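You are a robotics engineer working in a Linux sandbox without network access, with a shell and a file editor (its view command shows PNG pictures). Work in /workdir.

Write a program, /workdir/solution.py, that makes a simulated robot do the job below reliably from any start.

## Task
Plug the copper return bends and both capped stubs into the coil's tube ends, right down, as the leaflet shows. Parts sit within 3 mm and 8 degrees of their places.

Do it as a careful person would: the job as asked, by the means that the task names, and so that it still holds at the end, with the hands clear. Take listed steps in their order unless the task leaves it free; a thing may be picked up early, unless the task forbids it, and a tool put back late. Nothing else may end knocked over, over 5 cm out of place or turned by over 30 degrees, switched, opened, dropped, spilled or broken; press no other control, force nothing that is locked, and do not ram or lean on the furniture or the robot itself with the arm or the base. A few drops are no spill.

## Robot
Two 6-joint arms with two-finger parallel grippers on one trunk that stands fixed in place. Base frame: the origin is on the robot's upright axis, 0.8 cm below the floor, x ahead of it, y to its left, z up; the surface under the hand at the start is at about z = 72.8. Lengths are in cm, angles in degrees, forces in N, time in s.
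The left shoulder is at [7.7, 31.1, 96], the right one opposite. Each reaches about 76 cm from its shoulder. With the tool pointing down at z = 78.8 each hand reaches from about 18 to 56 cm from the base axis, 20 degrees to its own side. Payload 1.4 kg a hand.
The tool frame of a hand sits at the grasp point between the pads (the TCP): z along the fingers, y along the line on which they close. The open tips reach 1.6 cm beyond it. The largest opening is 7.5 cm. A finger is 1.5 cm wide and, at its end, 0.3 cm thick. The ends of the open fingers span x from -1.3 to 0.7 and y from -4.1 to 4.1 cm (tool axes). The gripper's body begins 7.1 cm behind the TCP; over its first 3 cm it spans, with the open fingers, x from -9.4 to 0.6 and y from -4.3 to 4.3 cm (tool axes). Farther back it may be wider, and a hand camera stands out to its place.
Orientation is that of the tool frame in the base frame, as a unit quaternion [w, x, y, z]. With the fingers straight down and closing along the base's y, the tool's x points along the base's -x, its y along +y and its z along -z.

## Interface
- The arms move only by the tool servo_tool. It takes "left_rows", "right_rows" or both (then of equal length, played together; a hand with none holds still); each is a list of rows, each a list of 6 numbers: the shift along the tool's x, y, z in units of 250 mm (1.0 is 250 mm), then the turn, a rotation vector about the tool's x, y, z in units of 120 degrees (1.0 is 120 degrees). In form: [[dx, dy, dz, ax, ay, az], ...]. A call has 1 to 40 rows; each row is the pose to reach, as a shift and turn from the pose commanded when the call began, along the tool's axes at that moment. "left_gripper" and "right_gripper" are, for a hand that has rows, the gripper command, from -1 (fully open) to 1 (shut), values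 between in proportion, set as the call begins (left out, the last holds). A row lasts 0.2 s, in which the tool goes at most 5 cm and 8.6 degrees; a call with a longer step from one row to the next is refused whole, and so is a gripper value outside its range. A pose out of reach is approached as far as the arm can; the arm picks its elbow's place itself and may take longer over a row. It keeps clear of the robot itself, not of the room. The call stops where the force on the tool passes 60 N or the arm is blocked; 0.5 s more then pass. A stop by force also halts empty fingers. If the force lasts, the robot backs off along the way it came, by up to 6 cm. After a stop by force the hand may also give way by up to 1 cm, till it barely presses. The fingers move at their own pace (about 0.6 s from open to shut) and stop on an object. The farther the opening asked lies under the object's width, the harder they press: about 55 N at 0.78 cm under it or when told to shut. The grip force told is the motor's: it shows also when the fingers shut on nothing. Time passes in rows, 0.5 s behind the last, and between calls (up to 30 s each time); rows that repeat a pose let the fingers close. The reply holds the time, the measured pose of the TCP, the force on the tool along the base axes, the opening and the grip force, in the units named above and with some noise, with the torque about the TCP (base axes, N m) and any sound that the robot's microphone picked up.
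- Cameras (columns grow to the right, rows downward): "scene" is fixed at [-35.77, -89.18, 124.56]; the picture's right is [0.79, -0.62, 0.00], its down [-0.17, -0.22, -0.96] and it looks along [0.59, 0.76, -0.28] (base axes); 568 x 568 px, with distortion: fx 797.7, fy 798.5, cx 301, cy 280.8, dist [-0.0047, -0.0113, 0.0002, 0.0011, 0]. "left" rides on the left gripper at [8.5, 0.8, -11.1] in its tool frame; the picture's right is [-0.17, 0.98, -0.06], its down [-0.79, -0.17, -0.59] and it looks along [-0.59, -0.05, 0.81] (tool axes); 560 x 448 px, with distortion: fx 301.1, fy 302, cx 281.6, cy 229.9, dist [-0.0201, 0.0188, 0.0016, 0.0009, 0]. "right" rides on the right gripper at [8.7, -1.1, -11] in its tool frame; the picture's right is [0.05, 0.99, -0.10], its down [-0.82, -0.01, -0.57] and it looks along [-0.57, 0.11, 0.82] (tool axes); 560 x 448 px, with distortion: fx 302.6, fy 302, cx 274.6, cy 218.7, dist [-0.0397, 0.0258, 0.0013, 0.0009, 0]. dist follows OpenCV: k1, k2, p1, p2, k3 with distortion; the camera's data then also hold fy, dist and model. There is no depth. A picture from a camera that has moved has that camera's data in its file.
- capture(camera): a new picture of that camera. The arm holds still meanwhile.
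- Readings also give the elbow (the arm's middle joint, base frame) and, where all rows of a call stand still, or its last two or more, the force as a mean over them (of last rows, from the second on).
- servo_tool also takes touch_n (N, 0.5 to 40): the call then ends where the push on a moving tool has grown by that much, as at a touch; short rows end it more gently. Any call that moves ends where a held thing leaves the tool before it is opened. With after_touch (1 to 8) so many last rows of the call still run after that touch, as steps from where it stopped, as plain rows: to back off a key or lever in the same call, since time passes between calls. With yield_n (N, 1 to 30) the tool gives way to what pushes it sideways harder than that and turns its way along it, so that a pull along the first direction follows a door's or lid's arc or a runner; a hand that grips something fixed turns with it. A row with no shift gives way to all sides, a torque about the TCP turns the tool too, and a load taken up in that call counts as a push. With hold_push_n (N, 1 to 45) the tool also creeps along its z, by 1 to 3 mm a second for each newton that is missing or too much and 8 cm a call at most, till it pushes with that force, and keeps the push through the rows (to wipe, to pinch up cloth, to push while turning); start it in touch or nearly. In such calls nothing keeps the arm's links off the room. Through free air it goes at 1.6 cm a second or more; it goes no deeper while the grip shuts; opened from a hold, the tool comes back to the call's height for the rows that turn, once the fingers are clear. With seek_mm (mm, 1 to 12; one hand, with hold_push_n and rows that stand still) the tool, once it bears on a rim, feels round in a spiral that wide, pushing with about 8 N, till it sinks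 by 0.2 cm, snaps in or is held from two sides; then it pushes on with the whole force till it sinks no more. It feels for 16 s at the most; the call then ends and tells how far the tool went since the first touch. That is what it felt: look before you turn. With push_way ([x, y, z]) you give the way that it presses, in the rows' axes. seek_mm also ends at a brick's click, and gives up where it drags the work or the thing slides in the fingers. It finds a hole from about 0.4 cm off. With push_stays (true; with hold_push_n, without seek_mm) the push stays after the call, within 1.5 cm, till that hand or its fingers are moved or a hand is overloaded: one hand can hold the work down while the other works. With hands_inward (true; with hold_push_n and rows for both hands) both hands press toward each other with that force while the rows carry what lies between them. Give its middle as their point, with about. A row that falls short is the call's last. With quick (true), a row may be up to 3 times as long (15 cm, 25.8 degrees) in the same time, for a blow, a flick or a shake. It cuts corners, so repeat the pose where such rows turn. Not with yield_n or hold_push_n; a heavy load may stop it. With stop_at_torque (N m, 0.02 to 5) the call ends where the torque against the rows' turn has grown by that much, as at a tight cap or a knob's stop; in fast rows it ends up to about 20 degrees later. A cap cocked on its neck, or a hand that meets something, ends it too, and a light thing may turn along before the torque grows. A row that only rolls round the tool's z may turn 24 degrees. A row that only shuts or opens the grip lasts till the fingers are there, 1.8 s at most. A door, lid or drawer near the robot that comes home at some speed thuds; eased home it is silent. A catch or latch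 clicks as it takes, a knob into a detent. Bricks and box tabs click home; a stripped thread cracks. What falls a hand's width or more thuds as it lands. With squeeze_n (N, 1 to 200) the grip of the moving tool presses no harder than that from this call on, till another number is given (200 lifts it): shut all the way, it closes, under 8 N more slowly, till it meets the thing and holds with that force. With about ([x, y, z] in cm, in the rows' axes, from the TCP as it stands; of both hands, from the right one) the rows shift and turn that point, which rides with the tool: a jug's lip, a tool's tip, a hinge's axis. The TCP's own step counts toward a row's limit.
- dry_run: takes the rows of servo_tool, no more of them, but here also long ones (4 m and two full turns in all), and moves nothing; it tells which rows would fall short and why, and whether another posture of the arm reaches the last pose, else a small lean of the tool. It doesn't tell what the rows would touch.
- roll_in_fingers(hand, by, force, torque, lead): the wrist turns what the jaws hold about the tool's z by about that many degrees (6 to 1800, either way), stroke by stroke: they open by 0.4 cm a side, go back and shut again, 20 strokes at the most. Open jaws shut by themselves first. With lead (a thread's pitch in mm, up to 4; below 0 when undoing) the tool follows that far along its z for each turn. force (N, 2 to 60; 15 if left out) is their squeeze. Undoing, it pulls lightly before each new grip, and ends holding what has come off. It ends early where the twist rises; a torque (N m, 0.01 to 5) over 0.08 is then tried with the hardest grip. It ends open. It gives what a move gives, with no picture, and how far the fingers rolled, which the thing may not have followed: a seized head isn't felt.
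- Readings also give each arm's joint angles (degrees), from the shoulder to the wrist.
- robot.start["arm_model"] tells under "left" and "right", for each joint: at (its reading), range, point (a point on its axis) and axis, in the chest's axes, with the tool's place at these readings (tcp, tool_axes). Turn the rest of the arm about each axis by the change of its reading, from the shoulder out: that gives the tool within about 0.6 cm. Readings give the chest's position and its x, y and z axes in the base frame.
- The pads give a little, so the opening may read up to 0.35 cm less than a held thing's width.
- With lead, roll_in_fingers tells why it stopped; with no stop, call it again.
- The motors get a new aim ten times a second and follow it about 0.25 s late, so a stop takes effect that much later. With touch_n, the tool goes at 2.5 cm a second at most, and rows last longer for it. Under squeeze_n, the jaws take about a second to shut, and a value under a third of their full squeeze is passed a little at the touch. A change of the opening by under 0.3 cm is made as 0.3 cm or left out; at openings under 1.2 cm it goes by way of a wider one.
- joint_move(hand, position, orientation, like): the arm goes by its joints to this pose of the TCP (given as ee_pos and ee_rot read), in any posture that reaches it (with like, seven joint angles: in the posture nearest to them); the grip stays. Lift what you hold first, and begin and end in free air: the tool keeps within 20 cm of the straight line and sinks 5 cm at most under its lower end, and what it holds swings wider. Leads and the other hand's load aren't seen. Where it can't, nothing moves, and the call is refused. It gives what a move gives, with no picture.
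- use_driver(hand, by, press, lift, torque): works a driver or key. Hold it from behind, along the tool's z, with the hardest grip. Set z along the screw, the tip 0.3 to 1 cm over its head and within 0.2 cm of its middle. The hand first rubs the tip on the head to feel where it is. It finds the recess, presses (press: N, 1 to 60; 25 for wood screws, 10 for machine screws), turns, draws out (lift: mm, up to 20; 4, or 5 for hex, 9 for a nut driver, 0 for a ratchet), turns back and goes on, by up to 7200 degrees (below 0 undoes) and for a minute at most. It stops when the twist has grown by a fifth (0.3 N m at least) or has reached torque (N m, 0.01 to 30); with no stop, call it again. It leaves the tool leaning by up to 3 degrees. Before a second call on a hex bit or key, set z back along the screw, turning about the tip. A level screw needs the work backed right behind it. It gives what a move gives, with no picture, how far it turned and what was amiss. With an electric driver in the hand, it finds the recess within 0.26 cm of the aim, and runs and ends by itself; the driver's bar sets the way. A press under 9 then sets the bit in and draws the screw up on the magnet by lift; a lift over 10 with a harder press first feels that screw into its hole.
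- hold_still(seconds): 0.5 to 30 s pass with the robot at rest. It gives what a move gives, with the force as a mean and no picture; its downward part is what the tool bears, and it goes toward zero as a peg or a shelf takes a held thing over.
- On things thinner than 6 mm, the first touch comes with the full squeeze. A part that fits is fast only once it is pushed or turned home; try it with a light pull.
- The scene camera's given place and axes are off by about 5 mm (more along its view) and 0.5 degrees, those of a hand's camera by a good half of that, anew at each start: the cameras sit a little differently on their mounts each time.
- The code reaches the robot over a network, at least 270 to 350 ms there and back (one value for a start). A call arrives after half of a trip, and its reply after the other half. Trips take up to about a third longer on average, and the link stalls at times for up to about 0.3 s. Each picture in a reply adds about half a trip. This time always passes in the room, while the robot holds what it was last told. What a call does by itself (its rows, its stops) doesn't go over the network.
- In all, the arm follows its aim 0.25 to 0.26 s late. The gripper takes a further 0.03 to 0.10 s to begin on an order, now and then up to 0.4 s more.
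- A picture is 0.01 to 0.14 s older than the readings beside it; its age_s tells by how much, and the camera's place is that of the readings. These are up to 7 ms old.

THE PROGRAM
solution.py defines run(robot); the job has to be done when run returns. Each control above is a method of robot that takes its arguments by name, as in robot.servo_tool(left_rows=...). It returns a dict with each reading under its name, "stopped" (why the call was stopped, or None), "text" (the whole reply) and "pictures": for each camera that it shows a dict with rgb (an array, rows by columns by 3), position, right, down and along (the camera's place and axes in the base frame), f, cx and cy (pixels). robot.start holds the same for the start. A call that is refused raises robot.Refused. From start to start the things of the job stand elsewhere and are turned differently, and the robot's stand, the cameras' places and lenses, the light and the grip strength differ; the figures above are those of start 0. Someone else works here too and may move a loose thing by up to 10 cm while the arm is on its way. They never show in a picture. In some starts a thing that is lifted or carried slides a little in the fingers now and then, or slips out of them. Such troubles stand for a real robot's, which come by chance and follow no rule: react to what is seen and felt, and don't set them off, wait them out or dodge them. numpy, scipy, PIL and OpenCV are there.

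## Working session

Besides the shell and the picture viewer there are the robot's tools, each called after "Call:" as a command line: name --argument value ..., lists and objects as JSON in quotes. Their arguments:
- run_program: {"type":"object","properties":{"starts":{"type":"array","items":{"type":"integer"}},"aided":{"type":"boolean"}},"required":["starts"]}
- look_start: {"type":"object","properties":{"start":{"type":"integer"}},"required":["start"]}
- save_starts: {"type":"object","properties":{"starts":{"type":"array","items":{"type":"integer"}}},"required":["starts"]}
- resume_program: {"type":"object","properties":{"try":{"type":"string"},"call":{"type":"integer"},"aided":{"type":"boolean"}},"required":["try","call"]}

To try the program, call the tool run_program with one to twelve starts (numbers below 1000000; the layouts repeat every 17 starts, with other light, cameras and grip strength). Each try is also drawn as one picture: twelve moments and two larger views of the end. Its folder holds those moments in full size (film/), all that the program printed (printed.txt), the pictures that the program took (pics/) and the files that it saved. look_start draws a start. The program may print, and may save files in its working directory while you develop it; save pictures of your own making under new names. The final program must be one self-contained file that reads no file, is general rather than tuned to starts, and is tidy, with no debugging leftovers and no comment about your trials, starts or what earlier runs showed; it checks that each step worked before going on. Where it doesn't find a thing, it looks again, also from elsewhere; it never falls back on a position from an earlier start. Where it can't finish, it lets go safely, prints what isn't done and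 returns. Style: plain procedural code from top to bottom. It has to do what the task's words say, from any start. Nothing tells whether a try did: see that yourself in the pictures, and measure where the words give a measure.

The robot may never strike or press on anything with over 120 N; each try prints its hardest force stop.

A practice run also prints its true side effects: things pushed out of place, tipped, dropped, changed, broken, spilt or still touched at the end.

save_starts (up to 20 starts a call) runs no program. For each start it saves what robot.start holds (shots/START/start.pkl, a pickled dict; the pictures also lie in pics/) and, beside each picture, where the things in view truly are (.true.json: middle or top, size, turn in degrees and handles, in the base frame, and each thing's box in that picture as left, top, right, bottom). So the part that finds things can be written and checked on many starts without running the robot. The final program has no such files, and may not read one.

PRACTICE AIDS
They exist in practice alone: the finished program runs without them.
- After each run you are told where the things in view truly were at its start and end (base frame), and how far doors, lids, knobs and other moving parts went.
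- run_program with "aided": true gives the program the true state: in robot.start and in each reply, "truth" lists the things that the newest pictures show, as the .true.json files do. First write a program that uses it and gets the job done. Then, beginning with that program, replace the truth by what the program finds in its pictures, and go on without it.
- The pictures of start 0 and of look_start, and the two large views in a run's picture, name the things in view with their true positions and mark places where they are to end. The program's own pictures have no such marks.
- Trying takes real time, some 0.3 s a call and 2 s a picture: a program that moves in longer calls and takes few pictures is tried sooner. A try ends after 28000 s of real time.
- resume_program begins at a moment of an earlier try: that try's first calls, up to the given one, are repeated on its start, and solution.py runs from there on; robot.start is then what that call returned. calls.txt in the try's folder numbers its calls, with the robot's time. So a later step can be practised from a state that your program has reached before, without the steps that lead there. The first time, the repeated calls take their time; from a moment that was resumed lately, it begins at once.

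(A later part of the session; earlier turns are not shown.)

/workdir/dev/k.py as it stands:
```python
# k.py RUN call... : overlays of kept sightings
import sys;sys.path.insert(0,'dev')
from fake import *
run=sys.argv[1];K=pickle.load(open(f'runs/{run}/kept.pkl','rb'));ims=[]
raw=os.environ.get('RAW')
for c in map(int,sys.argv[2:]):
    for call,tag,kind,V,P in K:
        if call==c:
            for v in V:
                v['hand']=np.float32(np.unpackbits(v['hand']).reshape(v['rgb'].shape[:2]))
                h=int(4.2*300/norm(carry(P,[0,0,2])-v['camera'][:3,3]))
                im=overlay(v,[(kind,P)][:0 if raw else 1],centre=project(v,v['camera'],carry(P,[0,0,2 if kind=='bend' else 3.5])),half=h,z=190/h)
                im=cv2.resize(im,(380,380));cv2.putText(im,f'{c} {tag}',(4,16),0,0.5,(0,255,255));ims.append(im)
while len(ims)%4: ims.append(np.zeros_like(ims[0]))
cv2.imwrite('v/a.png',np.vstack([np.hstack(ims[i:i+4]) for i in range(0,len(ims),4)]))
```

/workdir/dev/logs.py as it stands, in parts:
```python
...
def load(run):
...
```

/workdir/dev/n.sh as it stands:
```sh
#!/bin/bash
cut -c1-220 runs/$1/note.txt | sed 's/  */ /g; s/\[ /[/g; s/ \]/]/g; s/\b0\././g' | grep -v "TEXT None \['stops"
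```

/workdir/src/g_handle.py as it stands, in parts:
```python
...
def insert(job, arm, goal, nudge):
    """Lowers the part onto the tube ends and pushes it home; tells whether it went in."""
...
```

Call:
run_program --starts '[34,18,19,21,22,24,27,28,32,26,20,31]' --aided true

```text
start 34: the program ran to its end; ended at 1093 s after 563 calls; force stops 0; side effects: none; picture: runs/016_start34/film.png
truly, at the start (base frame, cm): return bend middle [34.7, 28.4, 75.5], turned 83.0 degrees; return bend middle [42.1, 32.6, 75.5], turned -10.0 degrees; return bend middle [44.1, 27.3, 75.5], turned 83.0 degrees; return bend middle [29.9, -25.3, 74.7], turned -165.0 degrees; return bend middle [38.6, -18.5, 75.5], turned 83.0 degrees; return bend middle [43.3, -19.0, 75.5], turned 83.0 degrees; yellow capped inlet stub middle [29.5, -15.2, 77.2], turned 11.0 degrees; blue capped outlet stub middle [29.0, -19.5, 77.2], turned 61.0 degrees; evaporator coil middle [43.7, 4.1, 79.9], turned -97.0 degrees; coil leaflet middle [58.7, -11.3, 86.1], turned -97.0 degrees; coil job board middle [39.0, 4.7, 73.8], turned -97.0 degrees; sponge middle [44.9, -39.4, 74.5]; paint brush middle [57.5, 29.1, 73.6], turned -86.0 degrees
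truly, at the end (base frame, cm): return bend middle [43.1, 12.3, 86.9], turned -97.0 degrees; return bend middle [45.9, 10.2, 86.9], turned -97.0 degrees; return bend middle [42.2, 5.2, 86.9], turned 83.0 degrees; return bend middle [45.1, 3.1, 86.9], turned 83.0 degrees; return bend middle [42.2, -8.3, 86.9], turned 143.0 degrees; return bend middle [44.3, -4.0, 86.9], turned 83.0 degrees; return bend middle [41.4, -1.9, 86.9], turned 83.0 degrees; yellow capped inlet stub middle [43.7, 17.7, 88.5], turned 51.0 degrees; blue capped outlet stub middle [46.6, 15.5, 88.5], turned 130.0 degrees; sponge middle [44.9, -39.4, 74.5]; paint brush middle [57.5, 29.1, 73.6], turned -86.0 degrees; degreaser spray middle [70.8, -45.4, 86.3], turned -151.0 degrees
truly, parts that move: degreaser spray trigger turns from 0 (shut) to 20 (open) degrees: -0 at the start, -0 to -0 on the way, -0 at the end; long nose pliers handle turns from 0 (shut) to 35 (open) degrees: -0 at the start, -0 to -0 on the way, -0 at the end
Setback with 2 parts in: a part may not sit in its place.
9 of 9 parts are in place.
calls 564 real 1735 cpu 157

start 18: the program ran to its end; ended at 1915 s after 760 calls; force stops 0; side effects: coil outlet on the floor; picture: runs/016_start18/film.png
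truly, at the start (base frame, cm): return bend middle [40.6, 4.6, 74.4], turned -58.0 degrees; return bend middle [38.5, 14.8, 74.4], turned 54.0 degrees; return bend middle [48.1, 26.5, 74.4], turned 86.0 degrees; return bend middle [52.9, 26.2, 74.4], turned 86.0 degrees; return bend middle [41.7, -27.0, 73.5], turned -2.0 degrees; return bend middle [45.1, -20.7, 74.4], turned 86.0 degrees; return bend middle [48.9, -28.3, 73.5], turned 166.0 degrees; yellow capped inlet stub middle [33.0, -20.7, 76.1], turned 67.0 degrees; blue capped outlet stub middle [32.1, -23.6, 76.1], turned 44.0 degrees; evaporator coil middle [49.0, 2.8, 78.9], turned -94.0 degrees; coil job board middle [44.2, 3.1, 72.6], turned -94.0 degrees; coil leaflet middle [64.7, -11.8, 84.9], turned -94.0 degrees
truly, at the end (base frame, cm): return bend middle [47.5, 3.8, 86.1], turned -94.0 degrees; return bend middle [50.5, 1.7, 86.1], turned 86.0 degrees; return bend middle [51.0, 9.1, 86.1], turned 86.0 degrees; return bend middle [47.9, 11.1, 86.1], turned 86.0 degrees; return bend middle [47.0, -3.6, 86.1], turned 86.0 degrees; return bend middle [50.1, -5.6, 86.1], turned 86.0 degrees; return bend middle [48.2, -10.1, 86.1], turned 147.0 degrees; yellow capped inlet stub middle [33.0, -20.7, 76.1], turned 67.0 degrees; sponge middle [56.1, -45.8, 73.3]
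truly, parts that move: degreaser spray trigger turns from 0 (shut) to 20 (open) degrees: -0 at the start, -0 to -0 on the way, -0 at the end; long nose pliers handle turns from 0 (shut) to 35 (open) degrees: -0 at the start, -0 to -0 on the way, -0 at the end
Setback with 7 parts in: a grip missed its part.
Setback with 7 parts in: no part for the next place was found.
Setback with 7 parts in: no part for the next place was found.
Setback with 7 parts in: no part for the next place was found.
Setback with 7 parts in: no part for the next place was found.
Setback with 7 parts in: no part for the next place was found.
Not done: blue capped outlet stub in tube ends (8,).
Not done: yellow capped inlet stub in tube ends (0,).
7 of 9 parts are in place.
calls 761 real 2663 cpu 651

start 19: the program ran to its end; ended at 946 s after 527 calls; force stops 0; side effects: none; picture: runs/016_start19/film.png
truly, at the start (base frame, cm): return bend middle [37.5, 26.6, 74.2], turned 95.0 degrees; return bend middle [42.2, 27.0, 74.2], turned 95.0 degrees; return bend middle [46.8, 27.5, 74.2], turned 95.0 degrees; return bend middle [51.5, 27.9, 74.2], turned 95.0 degrees; return bend middle [44.4, -23.5, 74.2], turned 24.0 degrees; return bend middle [43.4, -28.8, 73.4], turned -47.0 degrees; return bend middle [55.5, -17.7, 74.2], turned 95.0 degrees; yellow capped inlet stub middle [42.2, -11.9, 75.9], turned -92.0 degrees; blue capped outlet stub middle [39.4, -22.5, 75.9], turned 123.0 degrees
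truly, at the end (base frame, cm): return bend middle [48.9, 12.7, 85.6], turned 95.0 degrees; return bend middle [52.2, 11.2, 85.6], turned 95.0 degrees; return bend middle [49.6, 5.6, 85.6], turned 95.0 degrees; return bend middle [52.8, 4.1, 85.6], turned 94.0 degrees; return bend middle [53.4, -3.0, 85.6], turned 95.0 degrees; return bend middle [50.2, -1.5, 85.6], turned 95.0 degrees; return bend middle [52.3, -7.6, 85.6], turned -25.0 degrees; yellow capped inlet stub middle [48.4, 18.0, 87.2], turned -35.0 degrees; blue capped outlet stub middle [51.7, 16.5, 87.2], turned 155.0 degrees; paint brush middle [60.8, 32.3, 72.5], turned -80.0 degrees; sponge middle [66.3, -42.3, 73.2]; long screwdriver middle [58.8, 60.8, 73.1], turned -81.0 degrees
truly, parts that move: long nose pliers handle turns from 0 (shut) to 35 (open) degrees: -0 at the start, -0 to -0 on the way, -0 at the end; degreaser spray trigger turns from 0 (shut) to 20 (open) degrees: -0 at the start, -0 to -0 on the way, -0 at the end
9 of 9 parts are in place.
calls 528 real 1546 cpu 118

start 21: the program did not end by itself; ended at 888 s after 431 calls; force stops 0; side effects: bend on the floor; picture: runs/016_start21/film.png
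truly, at the start (base frame, cm): return bend middle [44.7, 29.3, 74.0], turned -68.0 degrees; return bend middle [48.5, 36.0, 74.0], turned 91.0 degrees; return bend middle [53.5, 36.1, 74.0], turned 91.0 degrees; return bend middle [61.1, 36.6, 74.0], turned -87.0 degrees; return bend middle [49.5, -12.7, 74.0], turned 91.0 degrees; return bend middle [54.4, -12.6, 74.0], turned 91.0 degrees; return bend middle [60.6, -20.4, 73.1], turned 78.0 degrees; yellow capped inlet stub middle [40.3, -13.8, 74.8], turned -56.0 degrees; blue capped outlet stub middle [44.4, -17.2, 75.7], turned 164.0 degrees
truly, at the end (base frame, cm): return bend middle [57.9, 18.5, 86.0], turned 91.0 degrees; return bend middle [54.6, 20.3, 86.0], turned 91.0 degrees; return bend middle [58.1, 10.9, 86.0], turned -89.0 degrees; return bend middle [54.7, 12.7, 86.0], turned 91.0 degrees; return bend middle [54.9, 5.2, 86.0], turned 91.0 degrees; return bend middle [58.2, 3.3, 86.0], turned 91.0 degrees; yellow capped inlet stub middle [40.3, -13.8, 74.8], turned -56.0 degrees; blue capped outlet stub middle [44.4, -17.2, 75.7], turned 164.0 degrees; coil job board middle [51.5, 11.7, 72.2], turned -89.0 degrees; evaporator coil middle [56.4, 11.8, 78.7], turned -89.0 degrees; coil leaflet middle [73.2, -3.3, 84.4], turned -89.0 degrees; paint brush middle [68.1, 36.5, 72.0], turned -89.0 degrees; wire brush middle [75.0, 35.3, 73.3], turned -83.0 degrees
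truly, parts that move: degreaser spray trigger turns from 0 (shut) to 20 (open) degrees: -0 at the start, -0 to -0 on the way, -0 at the end; long nose pliers handle turns from 0 (shut) to 35 (open) degrees: -0 at the start, -0 to -0 on the way, -0 at the end
Setback with 6 parts in: the part slipped out of the fingers.

start 22: the program ran to its end; ended at 1049 s after 501 calls; force stops 0; side effects: none; picture: runs/016_start22/film.png
truly, at the start (base frame, cm): return bend middle [41.4, 30.1, 74.2], turned 75.0 degrees; return bend middle [45.3, 29.8, 74.2], turned -59.0 degrees; return bend middle [51.5, 39.0, 74.2], turned 94.0 degrees; return bend middle [56.2, 39.3, 74.2], turned 94.0 degrees; return bend middle [51.6, -15.1, 73.4], turned -84.0 degrees; return bend middle [55.1, -7.2, 74.2], turned 94.0 degrees; return bend middle [61.0, -14.4, 73.4], turned 137.0 degrees; yellow capped inlet stub middle [43.2, -6.7, 75.9], turned -177.0 degrees; blue capped outlet stub middle [43.6, -12.8, 75.9], turned -17.0 degrees; evaporator coil middle [55.6, 16.0, 78.6], turned -86.0 degrees; coil job board middle [50.9, 15.7, 72.5], turned -86.0 degrees
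truly, at the end (base frame, cm): return bend middle [54.0, 16.8, 85.6], turned -85.0 degrees; return bend middle [56.7, 22.4, 85.6], turned -86.0 degrees; return bend middle [53.4, 24.0, 85.6], turned 94.0 degrees; return bend middle [57.8, 8.1, 85.6], turned 94.0 degrees; return bend middle [54.6, 9.6, 85.6], turned -86.0 degrees; return bend middle [57.2, 15.3, 85.6], turned 94.0 degrees; return bend middle [56.6, 3.5, 85.6], turned 154.0 degrees; yellow capped inlet stub middle [53.0, 29.4, 87.3], turned -136.0 degrees; blue capped outlet stub middle [56.3, 27.8, 87.3], turned 52.0 degrees; paint brush middle [64.7, 43.4, 72.4], turned -85.0 degrees
truly, parts that move: degreaser spray trigger turns from 0 (shut) to 20 (open) degrees: -0 at the start, -0 to -0 on the way, -0 at the end; long nose pliers handle turns from 0 (shut) to 35 (open) degrees: -0 at the start, -0 to -0 on the way, -0 at the end
Setback with 0 parts in: a part is not where it was seen.
9 of 9 parts are in place.
calls 502 real 1643 cpu 188

start 24: the program ran to its end; ended at 927 s after 513 calls; force stops 0; side effects: none; picture: runs/016_start24/film.png
truly, at the start (base frame, cm): return bend middle [40.3, 14.6, 75.4], turned -42.0 degrees; return bend middle [44.2, 22.4, 75.4], turned 90.0 degrees; return bend middle [48.3, 28.9, 74.5], turned 16.0 degrees; return bend middle [54.7, 29.3, 74.5], turned -26.0 degrees; return bend middle [44.0, -25.3, 75.4], turned 90.0 degrees; return bend middle [48.9, -25.3, 75.4], turned 90.0 degrees; return bend middle [53.8, -25.3, 75.4], turned 90.0 degrees; yellow capped inlet stub middle [36.2, -20.7, 77.1], turned -159.0 degrees; blue capped outlet stub middle [39.2, -27.5, 77.1], turned -22.0 degrees; evaporator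 coil middle [51.4, -1.5, 80.0], turned -90.0 degrees; coil job board middle [46.5, -1.5, 73.6], turned -90.0 degrees; coil leaflet middle [68.0, -15.0, 85.9], turned -90.0 degrees
truly, at the end (base frame, cm): return bend middle [49.8, 6.9, 87.2], turned -90.0 degrees; return bend middle [53.0, 5.0, 87.2], turned 90.0 degrees; return bend middle [49.8, -0.6, 87.2], turned -90.0 degrees; return bend middle [53.0, -2.4, 87.2], turned -91.0 degrees; return bend middle [51.3, -14.5, 87.2], turned -30.0 degrees; return bend middle [49.8, -8.0, 87.2], turned 90.0 degrees; return bend middle [53.0, -9.9, 87.2], turned 90.0 degrees; yellow capped inlet stub middle [49.8, 12.4, 88.9], turned -129.0 degrees; blue capped outlet stub middle [53.0, 10.5, 88.9], turned -40.0 degrees; sponge middle [62.1, -48.1, 74.3]; degreaser spray trigger middle [74.8, -42.8, 95.2], turned to -0.0 degrees (shut 0.0, open 20.0); thermostat dial middle [28.0, 88.7, 86.1], turned to -50.0 degrees (shut -50.0, open 50.0)
truly, parts that move: degreaser spray trigger turns from 0 (shut) to 20 (open) degrees: -0 at the start, -0 to -0 on the way, -0 at the end; long nose pliers handle turns from 0 (shut) to 35 (open) degrees: -0 at the start, -0 to -0 on the way, -0 at the end; thermostat dial turns from -50 (shut) to 50 (open) degrees: -50 at the start, -50 to -50 on the way, -50 at the end
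9 of 9 parts are in place.
calls 514 real 1517 cpu 113

start 27: the program ran to its end; ended at 959 s after 533 calls; force stops 0; side effects: none; picture: runs/016_start27/film.png
truly, at the start (base frame, cm): return bend middle [27.8, 11.3, 74.1], turned -113.0 degrees; return bend middle [34.8, 10.6, 74.5], turned -100.0 degrees; return bend middle [42.6, 23.0, 74.5], turned 84.0 degrees; return bend middle [47.4, 22.5, 74.5], turned 84.0 degrees; return bend middle [31.2, -16.1, 74.5], turned -102.0 degrees; return bend middle [31.6, -31.8, 72.3], turned -6.0 degrees; return bend middle [37.7, -33.5, 72.3], turned -46.0 degrees; yellow capped inlet stub middle [24.5, -15.8, 75.3], turned -18.0 degrees; blue capped outlet stub middle [25.8, -20.7, 76.2], turned -174.0 degrees; evaporator coil middle [42.7, -1.3, 79.1], turned -96.0 degrees; coil job board middle [37.8, -0.8, 72.7], turned -96.0 degrees; coil leaflet middle [57.8, -16.3, 85.0], turned -96.0 degrees; sponge middle [48.8, -44.9, 73.3]; paint brush middle [57.5, 23.8, 72.5], turned -89.0 degrees; degreaser spray trigger middle [69.1, -46.3, 94.2], turned to -0.0 degrees (shut 0.0, open 20.0)
truly, at the end (base frame, cm): return bend middle [40.4, -7.6, 86.4], turned -96.0 degrees; return bend middle [43.4, -9.8, 86.4], turned -96.0 degrees; return bend middle [41.1, -0.2, 86.4], turned 84.0 degrees; return bend middle [41.8, 7.3, 86.4], turned 84.0 degrees; return bend middle [41.4, -14.3, 86.4], turned 145.0 degrees; return bend middle [44.9, 5.1, 86.4], turned 85.0 degrees; return bend middle [44.2, -2.3, 86.4], turned 85.0 degrees; yellow capped inlet stub middle [42.4, 12.9, 88.1], turned 71.0 degrees; blue capped outlet stub middle [45.4, 10.7, 88.1], turned -148.0 degrees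; sponge middle [48.8, -44.9, 73.3]; degreaser spray trigger middle [69.1, -46.3, 94.2], turned to -0.0 degrees (shut 0.0, open 20.0); degreaser spray middle [67.0, -49.4, 85.2], turned -124.0 degrees; long screwdriver middle [60.3, 52.3, 73.4], turned -92.0 degrees; paint brush middle [57.5, 23.8, 72.5], turned -89.0 degrees; coil leaflet middle [57.8, -16.3, 85.0], turned -96.0 degrees
truly, parts that move: degreaser spray trigger turns from 0 (shut) to 20 (open) degrees: -0 at the start, -0 to -0 on the way, -0 at the end; long nose pliers handle turns from 0 (shut) to 35 (open) degrees: -0 at the start, -0 to -0 on the way, -0 at the end; bench scale tare button slides from 0 (shut) to 2 (open) mm: -0 at the start, -0 to -0 on the way, -0 at the end
9 of 9 parts are in place.
calls 534 real 1597 cpu 121

start 28: the program ran to its end; ended at 872 s after 483 calls; force stops 0; side effects: none; picture: runs/016_start28/film.png
truly, at the start (base frame, cm): return bend middle [50.2, 9.0, 75.0], turned 81.0 degrees; return bend middle [52.7, 24.2, 75.0], turned 84.0 degrees; return bend middle [57.6, 23.6, 75.0], turned 84.0 degrees; return bend middle [62.4, 23.1, 75.0], turned 84.0 degrees; return bend middle [49.4, -18.9, 75.0], turned 165.0 degrees; return bend middle [50.7, -32.1, 72.8], turned 17.0 degrees; return bend middle [57.2, -24.7, 75.0], turned 84.0 degrees; yellow capped inlet stub middle [42.9, -15.7, 76.7], turned -33.0 degrees; blue capped outlet stub middle [37.9, -22.7, 75.8], turned 102.0 degrees
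truly, at the end (base frame, cm): return bend middle [55.1, -6.9, 86.8], turned 84.0 degrees; return bend middle [55.9, 0.6, 86.8], turned 84.0 degrees; return bend middle [59.7, 5.8, 86.8], turned 84.0 degrees; return bend middle [58.9, -1.6, 86.8], turned 84.0 degrees; return bend middle [55.9, -13.5, 86.8], turned 143.0 degrees; return bend middle [56.7, 8.0, 86.8], turned 84.0 degrees; return bend middle [58.1, -9.1, 86.8], turned 84.0 degrees; yellow capped inlet stub middle [57.3, 13.6, 88.6], turned 1.0 degrees; blue capped outlet stub middle [60.3, 11.4, 88.6], turned 144.0 degrees; sponge middle [61.8, -47.3, 73.8]
truly, parts that move: long nose pliers handle turns from 0 (shut) to 35 (open) degrees: -0 at the start, -0 to -0 on the way, -0 at the end; degreaser spray trigger turns from 0 (shut) to 20 (open) degrees: -0 at the start, -0 to -0 on the way, -0 at the end
9 of 9 parts are in place.
calls 484 real 1507 cpu 126

start 32: the program ran to its end; ended at 866 s after 476 calls; force stops 0; side effects: none; picture: runs/016_start32/film.png
truly, at the start (base frame, cm): return bend middle [35.5, 2.2, 73.9], turned -98.0 degrees; return bend middle [43.2, 14.7, 73.9], turned 83.0 degrees; return bend middle [48.0, 14.1, 73.9], turned 83.0 degrees; return bend middle [52.8, 13.5, 73.9], turned 83.0 degrees; return bend middle [37.4, -32.5, 73.9], turned 83.0 degrees; return bend middle [41.8, -38.3, 73.9], turned 157.0 degrees; return bend middle [47.0, -33.7, 73.9], turned 83.0 degrees; yellow capped inlet stub middle [33.9, -25.0, 75.6], turned -10.0 degrees; blue capped outlet stub middle [30.3, -38.8, 74.7], turned 123.0 degrees; evaporator coil middle [47.5, -9.8, 78.5], turned -97.0 degrees; coil job board middle [42.7, -9.2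, 72.1], turned -97.0 degrees; coil leaflet middle [62.4, -25.2, 84.4], turned -97.0 degrees; sponge middle [50.3, -50.9, 72.8]
truly, at the end (base frame, cm): return bend middle [48.1, -18.3, 85.6], turned -97.0 degrees; return bend middle [49.0, -10.9, 85.6], turned 83.0 degrees; return bend middle [49.9, -3.6, 85.6], turned 83.0 degrees; return bend middle [47.0, -1.3, 85.6], turned 83.0 degrees; return bend middle [45.9, -22.7, 85.6], turned -37.0 degrees; return bend middle [46.0, -8.7, 85.6], turned -97.0 degrees; return bend middle [45.1, -16.0, 85.6], turned 83.0 degrees; yellow capped inlet stub middle [47.6, 4.2, 87.3], turned -19.0 degrees; blue capped outlet stub middle [50.6, 2.0, 87.3], turned 101.0 degrees; sponge middle [50.3, -50.9, 72.8]; degreaser spray trigger middle [70.1, -55.9, 93.7], turned to -0.0 degrees (shut 0.0, open 20.0); coil leaflet middle [62.4, -25.2, 84.4], turned -97.0 degrees; wiring loom middle [58.9, 72.8, 80.6]
truly, parts that move: degreaser spray trigger turns from 0 (shut) to 20 (open) degrees: -0 at the start, -0 to -0 on the way, -0 at the end; long nose pliers handle turns from 0 (shut) to 35 (open) degrees: 0 at the start, 0 to 0 on the way, 0 at the end; thermostat dial turns from -50 (shut) to 50 (open) degrees: -50 at the start, -50 to -50 on the way, -50 at the end; fresh air lever slides from 0 (shut) to 45 (open) mm: 0 at the start, 0 to 0 on the way, 0 at the end
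9 of 9 parts are in place.
calls 477 real 1481 cpu 116

start 26: the program ran to its end; ended at 1370 s after 656 calls; force stops 0; side effects: none; picture: runs/016_start26/film.png
truly, at the start (base frame, cm): return bend middle [44.6, 8.5, 74.1], turned 91.0 degrees; return bend middle [52.9, 20.4, 74.1], turned 84.0 degrees; return bend middle [57.6, 19.9, 74.1], turned 84.0 degrees; return bend middle [62.3, 19.4, 74.1], turned 84.0 degrees; return bend middle [48.0, -25.8, 74.1], turned 84.0 degrees; return bend middle [52.2, -32.3, 73.7], turned -52.0 degrees; return bend middle [57.4, -26.8, 74.1], turned 84.0 degrees; yellow capped inlet stub middle [41.4, -21.4, 75.7], turned 25.0 degrees; blue capped outlet stub middle [40.5, -31.9, 74.9], turned 112.0 degrees
truly, at the end (base frame, cm): return bend middle [58.2, -11.7, 85.5], turned 84.0 degrees; return bend middle [56.1, -2.3, 85.5], turned 84.0 degrees; return bend middle [59.8, 2.7, 85.5], turned 84.0 degrees; return bend middle [59.0, -4.5, 85.5], turned 84.0 degrees; return bend middle [55.3, -9.5, 85.5], turned 84.0 degrees; return bend middle [56.2, -16.0, 85.5], turned -36.0 degrees; return bend middle [56.8, 4.8, 85.5], turned 84.0 degrees; yellow capped inlet stub middle [57.4, 10.2, 87.2], turned 35.0 degrees; blue capped outlet stub middle [60.3, 8.1, 87.2], turned 100.0 degrees; sponge middle [64.9, -51.8, 73.0]
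truly, parts that move: long nose pliers handle turns from 0 (shut) to 35 (open) degrees: -0 at the start, -0 to -0 on the way, -0 at the end; degreaser spray trigger turns from 0 (shut) to 20 (open) degrees: -0 at the start, -0 to -0 on the way, -0 at the end
Setback with 1 parts in: the part sits badly in the fingers.
Setback with 2 parts in: the part sits badly in the fingers.
Setback with 2 parts in: the part slipped out of the fingers.
9 of 9 parts are in place.
calls 657 real 2081 cpu 203

start 20: the program ran to its end; ended at 869 s after 465 calls; force stops 0; side effects: none; picture: runs/016_start20/film.png
truly, at the start (base frame, cm): return bend middle [29.7, 30.7, 75.5], turned 12.0 degrees; return bend middle [34.9, 36.8, 75.5], turned 96.0 degrees; return bend middle [39.7, 37.3, 75.5], turned 96.0 degrees; return bend middle [45.5, 43.3, 75.1], turned -49.0 degrees; return bend middle [41.3, -17.6, 73.3], turned -11.0 degrees; return bend middle [44.5, -9.5, 75.5], turned 96.0 degrees; return bend middle [49.3, -9.0, 75.5], turned 96.0 degrees; yellow capped inlet stub middle [32.4, -3.5, 77.2], turned -48.0 degrees; blue capped outlet stub middle [34.4, -14.8, 77.2], turned -73.0 degrees; evaporator coil middle [44.5, 14.2, 80.0], turned -84.0 degrees; coil job board middle [39.7, 13.7, 73.7], turned -84.0 degrees; paint brush middle [53.7, 41.8, 73.6], turned -85.0 degrees; wire brush middle [62.7, 39.1, 74.8], turned -84.0 degrees; coil leaflet middle [61.0, 3.7, 86.0], turned -84.0 degrees; sponge middle [55.3, -26.5, 74.4]
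truly, at the end (base frame, cm): return bend middle [42.0, 22.2, 87.1], turned 96.0 degrees; return bend middle [42.8, 14.9, 87.1], turned -84.0 degrees; return bend middle [45.4, 20.7, 87.1], turned 96.0 degrees; return bend middle [46.1, 13.4, 87.1], turned -84.0 degrees; return bend middle [45.8, 1.4, 87.1], turned 156.0 degrees; return bend middle [43.5, 7.6, 87.1], turned 96.0 degrees; return bend middle [46.9, 6.1, 87.1], turned 96.0 degrees; yellow capped inlet stub middle [41.5, 27.6, 88.8], turned -5.0 degrees; blue capped outlet stub middle [44.8, 26.1, 88.8], turned -23.0 degrees; paint brush middle [53.7, 41.8, 73.6], turned -85.0 degrees; evaporator coil middle [44.5, 14.1, 80.0], turned -84.0 degrees; sponge middle [55.3, -26.5, 74.4]; wire brush middle [62.7, 39.1, 74.8], turned -84.0 degrees; coil job board middle [39.7, 13.7, 73.7], turned -84.0 degrees
truly, parts that move: degreaser spray trigger turns from 0 (shut) to 20 (open) degrees: -0 at the start, -0 to -0 on the way, -0 at the end; long nose pliers handle turns from 0 (shut) to 35 (open) degrees: -0 at the start, -0 to -0 on the way, -0 at the end
9 of 9 parts are in place.
calls 466 real 1424 cpu 104

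start 31: the program ran to its end; ended at 928 s after 501 calls; force stops 0; side effects: none; picture: runs/016_start31/film.png
truly, at the start (base frame, cm): return bend middle [30.6, 25.2, 73.5], turned 53.0 degrees; return bend middle [36.9, 39.8, 73.9], turned 95.0 degrees; return bend middle [41.6, 40.2, 73.9], turned 95.0 degrees; return bend middle [40.2, 47.9, 73.0], turned -5.0 degrees; return bend middle [38.4, 1.9, 73.9], turned 49.0 degrees; return bend middle [46.0, -13.1, 73.0], turned 3.0 degrees; return bend middle [50.3, -4.8, 73.9], turned 95.0 degrees; yellow capped inlet stub middle [34.0, -6.3, 75.5], turned 33.0 degrees; blue capped outlet stub middle [35.6, -14.3, 74.7], turned -96.0 degrees; evaporator coil middle [45.9, 17.7, 78.3], turned -85.0 degrees; coil job board middle [41.3, 17.3, 72.2], turned -85.0 degrees; sponge middle [58.9, -25.8, 72.9]; coil leaflet middle [63.9, 5.8, 84.5], turned -85.0 degrees
truly, at the end (base frame, cm): return bend middle [43.7, 25.5, 85.1], turned -85.0 degrees; return bend middle [44.3, 18.5, 85.1], turned -85.0 degrees; return bend middle [46.9, 24.0, 85.1], turned 95.0 degrees; return bend middle [47.5, 17.0, 85.1], turned -85.0 degrees; return bend middle [44.9, 11.4, 85.1], turned 95.0 degrees; return bend middle [47.0, 5.4, 85.1], turned -25.0 degrees; return bend middle [48.2, 9.9, 85.1], turned 95.0 degrees; yellow capped inlet stub middle [43.2, 30.8, 86.8], turned 96.0 degrees; blue capped outlet stub middle [46.4, 29.3, 86.8], turned -10.0 degrees; paint brush middle [54.9, 45.8, 72.0], turned -78.0 degrees; evaporator coil middle [45.9, 17.7, 78.3], turned -85.0 degrees; coil job board middle [41.3, 17.3, 72.2], turned -85.0 degrees; wire brush middle [63.4, 42.4, 73.2], turned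 -70.0 degrees; sponge middle [58.9, -25.8, 72.9]
truly, parts that move: long nose pliers handle turns from 0 (shut) to 35 (open) degrees: -0 at the start, -0 to -0 on the way, -0 at the end; degreaser spray trigger turns from 0 (shut) to 20 (open) degrees: -0 at the start, -0 to -0 on the way, -0 at the end
9 of 9 parts are in place.
calls 502 real 1592 cpu 111
```

```bash
cd /workdir && ls runs/016_start21; cat runs/016_start21/printed.txt | tail -5; tail -5 runs/016_start21/calls.txt | cut -c1-200; echo; dev/n.sh 016_start18 | grep -n "PLAN 7" | head -3; dev/n.sh 016_start18 | grep -A12 "PLAN 7" | head -16 | dev/sq
```

```text
calls.txt
film
film.png
pics
printed.txt
solution.py
views.pkl
views1.pkl
views2.pkl
views3.pkl
Setback with 6 parts in: the part slipped out of the fingers.
427 879.0 s capture
428 882.5 s servo_tool
429 882.9 s capture
430 887.5 s servo_tool
431 887.9 s capture

185:[382] PLAN 7 blue left [-15. -27. -12.] 1.00 (0, 40, 0, 1.4) 2.08 .64
[382] PLAN 7 blue left [-15. -27. -12.] 1.00 (0, 40, 0, 1.4) 2.08 .64
[386] part 10 [.58 .76 -.03 -.] .52 tool [-.56 -.46 .53 -.07 .13 -.32]
[388] part 4 [.3 -.03 -. .] .55 tool [.15 -.27 -.1 -.01 .37 -.09]
[390] part 1.80 [-.1 -.05 .02 -.] .64 tool [-.04 .17 -.13 -.04 .21 .1]
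[392] part 0 [.02 -.06 .01 -.] .46 tool [.15 -.05 -.2 .05 .38 -.08]
[393] trim [. . . -.5 -.28 .] [-.13 -.34 .47 -.84 -.36 -.03]
[395] TEXT ['heard: thud']
[395] grip .84 [.11 .06 -.2 -.15 .04 .09]
[397] SETBACK a grip missed its part
[400] track left .06 .06 .08 .75 False
[402] track left -.01 .04 -.05 .83 False
[406] track right .13 -.05 -.02 .78 False
[408] track right -.03 .23 .17 .77 False
```

View /workdir/runs/016_start21/film.png

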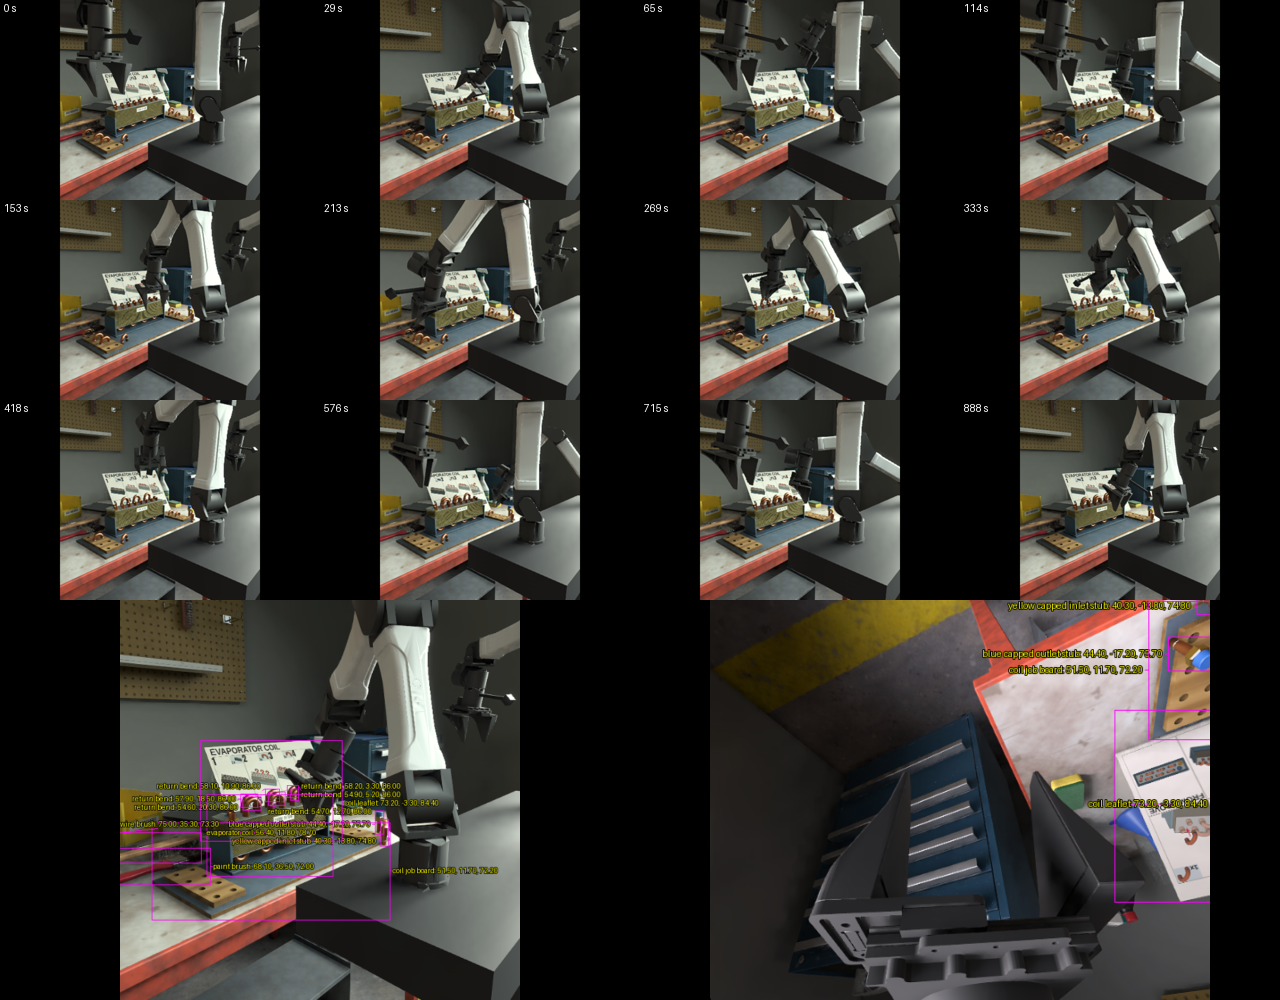

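```bash
cd /workdir && dmesg 2>/dev/null | tail -5; cat /sys/fs/cgroup/memory.events /sys/fs/cgroup/memory.peak 2>/dev/null; free -m | head -2; ls -la --time-style=full-iso runs/016_start21/*.pkl runs/016_start21/calls.txt | cut -c24-; ls runs/016_start21/pics | wc -l; sed -n '285,305p' runs/016_start21/calls.txt | tr '\n' ';'; python3 dev/k.py 016_start18 386 388 390 392
```

```text
               total        used        free      shared  buff/cache   available
Mem:            3987         395        2665          13        1163        3591
t     9211 1970-01-01 00:00:00.000000000 +0000 runs/016_start21/calls.txt
t 10568231 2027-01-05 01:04:17.440893317 +0000 runs/016_start21/views.pkl
t 10572803 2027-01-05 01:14:59.336916778 +0000 runs/016_start21/views1.pkl
t 10572803 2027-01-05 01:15:10.936917202 +0000 runs/016_start21/views2.pkl
t 22625093 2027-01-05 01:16:39.204920428 +0000 runs/016_start21/views3.pkl
372
285 568.6 s servo_tool;286 572.6 s servo_tool;287 572.9 s capture;288 575.7 s servo_tool;289 576.1 s capture;290 578.5 s servo_tool;291 578.9 s capture;292 581.0 s servo_tool;293 581.4 s capture;294 582.9 s servo_tool;295 584.8 s servo_tool;296 586.1 s servo_tool;297 587.4 s servo_tool;298 588.8 s servo_tool;299 590.1 s servo_tool;300 591.8 s servo_tool;301 597.2 s servo_tool;302 601.8 s servo_tool;303 603.5 s servo_tool;304 603.9 s capture;305 604.6 s capture;
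```

View /workdir/v/a.png

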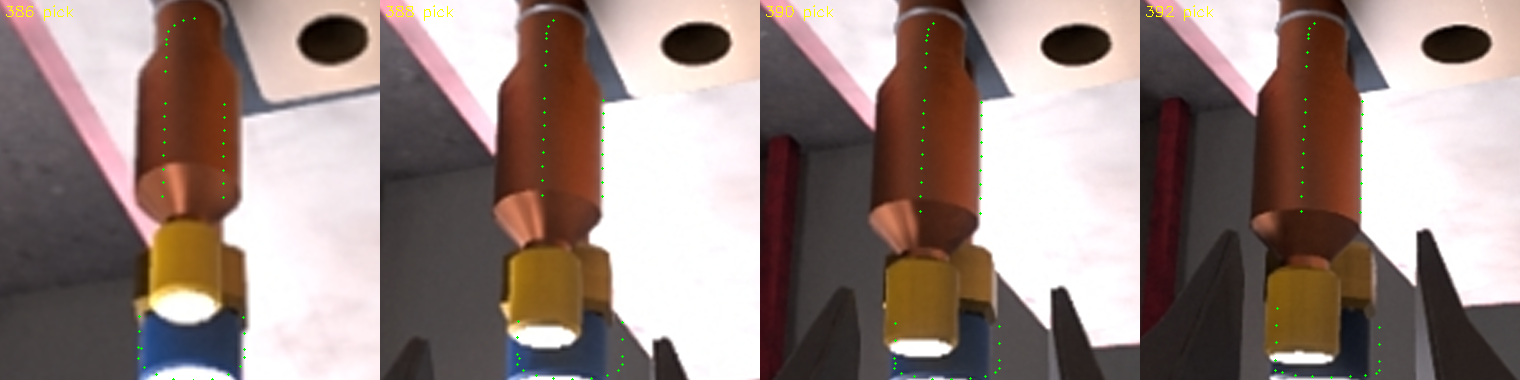

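```bash
cd /workdir && sed -n '262,345p' runs/016_start21/calls.txt | awk '{printf "%s:%s%s ",$1,$2,substr($4,1,1)}'; echo; ls runs/016_start21/pics | grep png | sed -n '108,150p' | tr '\n' ' '; ls runs/016_start21/film; cat dev/mont.py; python3 -c "
import json;print(json.load(open('runs/016_start21/pics/'+sorted(__import__('os').listdir('runs/016_start21/pics'))[240])))" | cut -c1-400
```

```text
262:537.0s 263:537.4c 264:538.1c 265:538.8c 266:542.0s 267:542.5c 268:543.0c 269:545.0s 270:546.5s 271:546.9c 272:547.5c 273:549.9s 274:550.3c 275:550.9c 276:552.9s 277:554.2s 278:554.6c 279:555.2c 280:557.0s 281:559.8s 282:560.2c 283:560.7c 284:566.7s 285:568.6s 286:572.6s 287:572.9c 288:575.7s 289:576.1c 290:578.5s 291:578.9c 292:581.0s 293:581.4c 294:582.9s 295:584.8s 296:586.1s 297:587.4s 298:588.8s 299:590.1s 300:591.8s 301:597.2s 302:601.8s 303:603.5s 304:603.9c 305:604.6c 306:605.2c 307:608.5s 308:608.9c 309:609.4c 310:611.5s 311:613.0s 312:613.4c 313:614.0c 314:615.8s 315:617.3s 316:618.8s 317:619.2c 318:619.8c 319:621.6s 320:623.1s 321:624.6s 322:625.0c 323:625.6c 324:627.4s 325:628.9s 326:630.5s 327:632.0s 328:634.2s 329:634.6c 330:635.2c 331:637.2s 332:638.5s 333:638.9c 334:639.4c 335:641.2s 336:643.9s 337:644.3c 338:644.8c 339:652.3s 340:654.1s 341:657.8s 342:658.2c 343:661.1s 344:661.5c 345:663.9s 
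277_right.png 281_left.png 282_right.png 285_left.png 287_left.png 289_left.png 291_left.png 301_right.png 302_left.png 303_right.png 305_left.png 306_right.png 310_left.png 311_right.png 313_left.png 314_right.png 317_left.png 318_right.png 321_left.png 322_right.png 326_right.png 329_right.png 331_right.png 333_right.png 344_left.png 345_left.png 346_right.png 349_left.png 350_right.png 353_left.png 354_right.png 358_left.png 359_right.png 363_left.png 364_right.png 370_left.png 371_right.png 374_left.png 375_right.png 379_left.png 380_right.png 384_left.png 386_left.png 00_0s.png
01_29s.png
02_65s.png
03_114s.png
04_153s.png
05_213s.png
06_269s.png
07_333s.png
08_418s.png
09_576s.png
10_715s.png
11_888s.png
import sys,cv2,numpy as np
def mont(files,out,cols=3,scale=1.0):
    ims=[cv2.imread(f) if isinstance(f,str) else f for f in files]
    h=max(i.shape[0] for i in ims); w=max(i.shape[1] for i in ims)
    rows=(len(ims)+cols-1)//cols
    M=np.zeros((rows*h,cols*w,3),np.uint8)
    for k,i in enumerate(ims):
        M[k//cols*h:k//cols*h+i.shape[0],k%cols*w:k%cols*w+i.shape[1]]=i
        if isinstance(files[k],str): cv2.putText(M,files[k][-28:],(k%cols*w+3,k//cols*h+12),0,0.4,(0,255,255),1)
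    if scale!=1: M=cv2.resize(M,None,fx=scale,fy=scale,interpolation=cv2.INTER_AREA if scale<1 else cv2.INTER_CUBIC)
    cv2.imwrite(out,M)
if __name__=='__main__':
    mont(sys.argv[4:],sys.argv[1],int(sys.argv[2]),float(sys.argv[3]))
{'position': [32.38, -6.86, 95.91], 'right': [-0.7429, 0.6686, -0.0327], 'down': [-0.1143, -0.0785, 0.9904], 'along': [0.6596, 0.7394, 0.1347], 'f': 283.5, 'cx': 290.5, 'cy': 226.7, 'fy': 284.0, 'dist': [-0.0191, 0.0031, -0.0003, -0.0, 0], 'model': 'radial', 'age_s': 0.026}
```

```bash
cd /workdir && head -3 runs/016_start21/calls.txt; sed -n '346,385p' runs/016_start21/calls.txt | awk '{printf "%s:%s%s ",$1,$2,substr($4,1,1)}'; echo; python3 - <<'EOF'
import os
c=[l.split() for l in open('runs/016_start21/calls.txt')]
caps=[int(x[0]) for x in c if x[-1]=='capture']
P=sorted(f for f in os.listdir('runs/016_start21/pics') if f.endswith('png'))
print(len(caps),len(P))
P=P[len(P)-len(caps):]
print([(a,b) for a,b in zip(caps,P) if 336<a<375])
EOF
```

```text
1 2.6 s servo_tool
2 7.9 s servo_tool
3 8.3 s capture
346:664.3c 347:666.4s 348:666.8c 349:668.5s 350:669.8s 351:671.7s 352:673.1s 353:674.4s 354:676.1s 355:679.3s 356:680.4j 357:681.5j 358:684.8s 359:686.7s 360:687.0c 361:690.3s 362:690.7c 363:695.9s 364:702.3s 365:704.0s 366:704.4c 367:707.6s 368:708.0c 369:714.6s 370:715.2c 371:718.8s 372:719.1c 373:724.2s 374:724.6c 375:727.8s 376:728.2c 377:733.5s 378:734.0c 379:737.3s 380:737.7c 381:742.7s 382:743.1c 383:749.5s 384:754.0s 385:754.4c 
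183 186
[(337, '379_left.png'), (338, '380_right.png'), (342, '384_left.png'), (344, '386_left.png'), (346, '388_left.png'), (348, '390_left.png'), (360, '403_left.png'), (362, '405_left.png'), (366, '409_right.png'), (368, '411_right.png'), (370, '414_right.png'), (372, '416_right.png'), (374, '418_right.png')]
```

```bash
cd /workdir && python3 dev/mont.py v/a.png 3 0.75 runs/016_start21/pics/{384_left,390_left,403_left}.png; cat runs/016_start21/pics/390_left.json | cut -c1-200; python3 - <<'EOF'
import sys;sys.path.insert(0,'dev')
from fake import *
import glob,re
# slips in all runs: when?
for f in sorted(glob.glob('runs/01[2-6]*/note.txt')):
    N=open(f).read().split('\n')
    for i,l in enumerate(N):
        if 'slipped' in l:
            print(f.split('/')[1]);
            for x in N[max(0,i-6):i+1]: print('   ',re.sub(r' +',' ',x)[:170])
EOF
```

```text
{"position": [40.25, 41.77, 78.72], "right": [0.9644, 0.2512, 0.0831], "down": [-0.0424, -0.1631, 0.9857], "along": [0.2612, -0.9541, -0.1466], "f": 291.3, "cx": 280.7, "cy": 216.9, "fy": 291.4, "dist
014_start14
    [456] part 10 [ 0.09 -0.23 0. -0.12] 0.98 tool [-0.11 0.58 0.23 -0.37 0.33 0.13]
    [458] part 4 [0.09 0.1 0.02 0.59] 0.96 tool [ 0.3 0.28 -0.04 -0.15 0.67 0.72]
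    [460] part 1.80 [ 0. -0.12 0. -0.19] 0.96 tool [-0.05 0.11 0.03 -0.35 0.12 0.13]
    [462] part 0 [-0.02 -0.09 0. -0.28] 0.93 tool [-0.12 -0.07 0.07 -0.31 -0.21 -0.24]
    [464] grip 1.16 [-0.1 -0.06 0.07 -0.32 -0.23 -0.1 ]
    [465] TEXT stopped in row 7 (right hand): the held thing left the tool; the commanded pose is now the measured one []
    [467] SETBACK the part slipped out of the fingers
015_start0
    [514] part 1.80 [-0.01 -0.04 -0.02 -0.05] 0.97 tool [ 0.18 0.16 0.16 -0.34 -0.03 0.05]
    [516] part 0 [-0.03 0.06 0.02 0.01] 0.99 tool [ 0.14 -0.05 0.19 -0.26 0.01 0.15]
    [519] grip 1.23 [ 0.28 0.12 0.35 -0.59 0.06 0.32]
    [520] SETBACK the part sits badly in the fingers
    [520] PUT [ -8.42 11.39 -11.9 ] 0.00
    [521] TEXT stopped in row 5 (left hand): the held thing left the tool; the commanded pose is now the measured one []
    [523] SETBACK the part slipped out of the fingers
015_start9
    [120] trim [-0. -0. 0. 0.45 0. 0. ] [-0.03 -0.13 0.09 0.57 0.04 0. ]
    [122] grip 1.15 [-0. -0.01 0.02 -0.45 -0.35 -0.7 ]
    [129] held [ 0.65 0.02 0.01 2.19 -11.34 -0.05] 0.94 [(0.86, 360), (0.94, 274)]
    [129] SETBACK the part sits badly in the fingers
    [130] PUT [ -8.58 -11.9 -12.5 ] 1.00
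    [131] TEXT stopped in row 18 (right hand): the held thing left the tool; the commanded pose is now the measured one []
    [133] SETBACK the part slipped out of the fingers
016_start26
    [242] pull [0.78 0.73] 1.50
    [247] track left 0.00 -0.11 -0.00 0.92 False
    [249] held [ 1.12 -0.19 0.39 -0.01 -21.56 -0.43] 0.99 [(0.9, 325), (0.9, 251)]
    [249] SETBACK the part sits badly in the fingers
    [250] PUT [-10.01 -15.97 -12.5 ] 1.00
    [251] TEXT stopped in row 12 (right hand): the held thing left the tool; the commanded pose is now the measured one ['heard: thud']
    [253] SETBACK the part slipped out of the fingers
```

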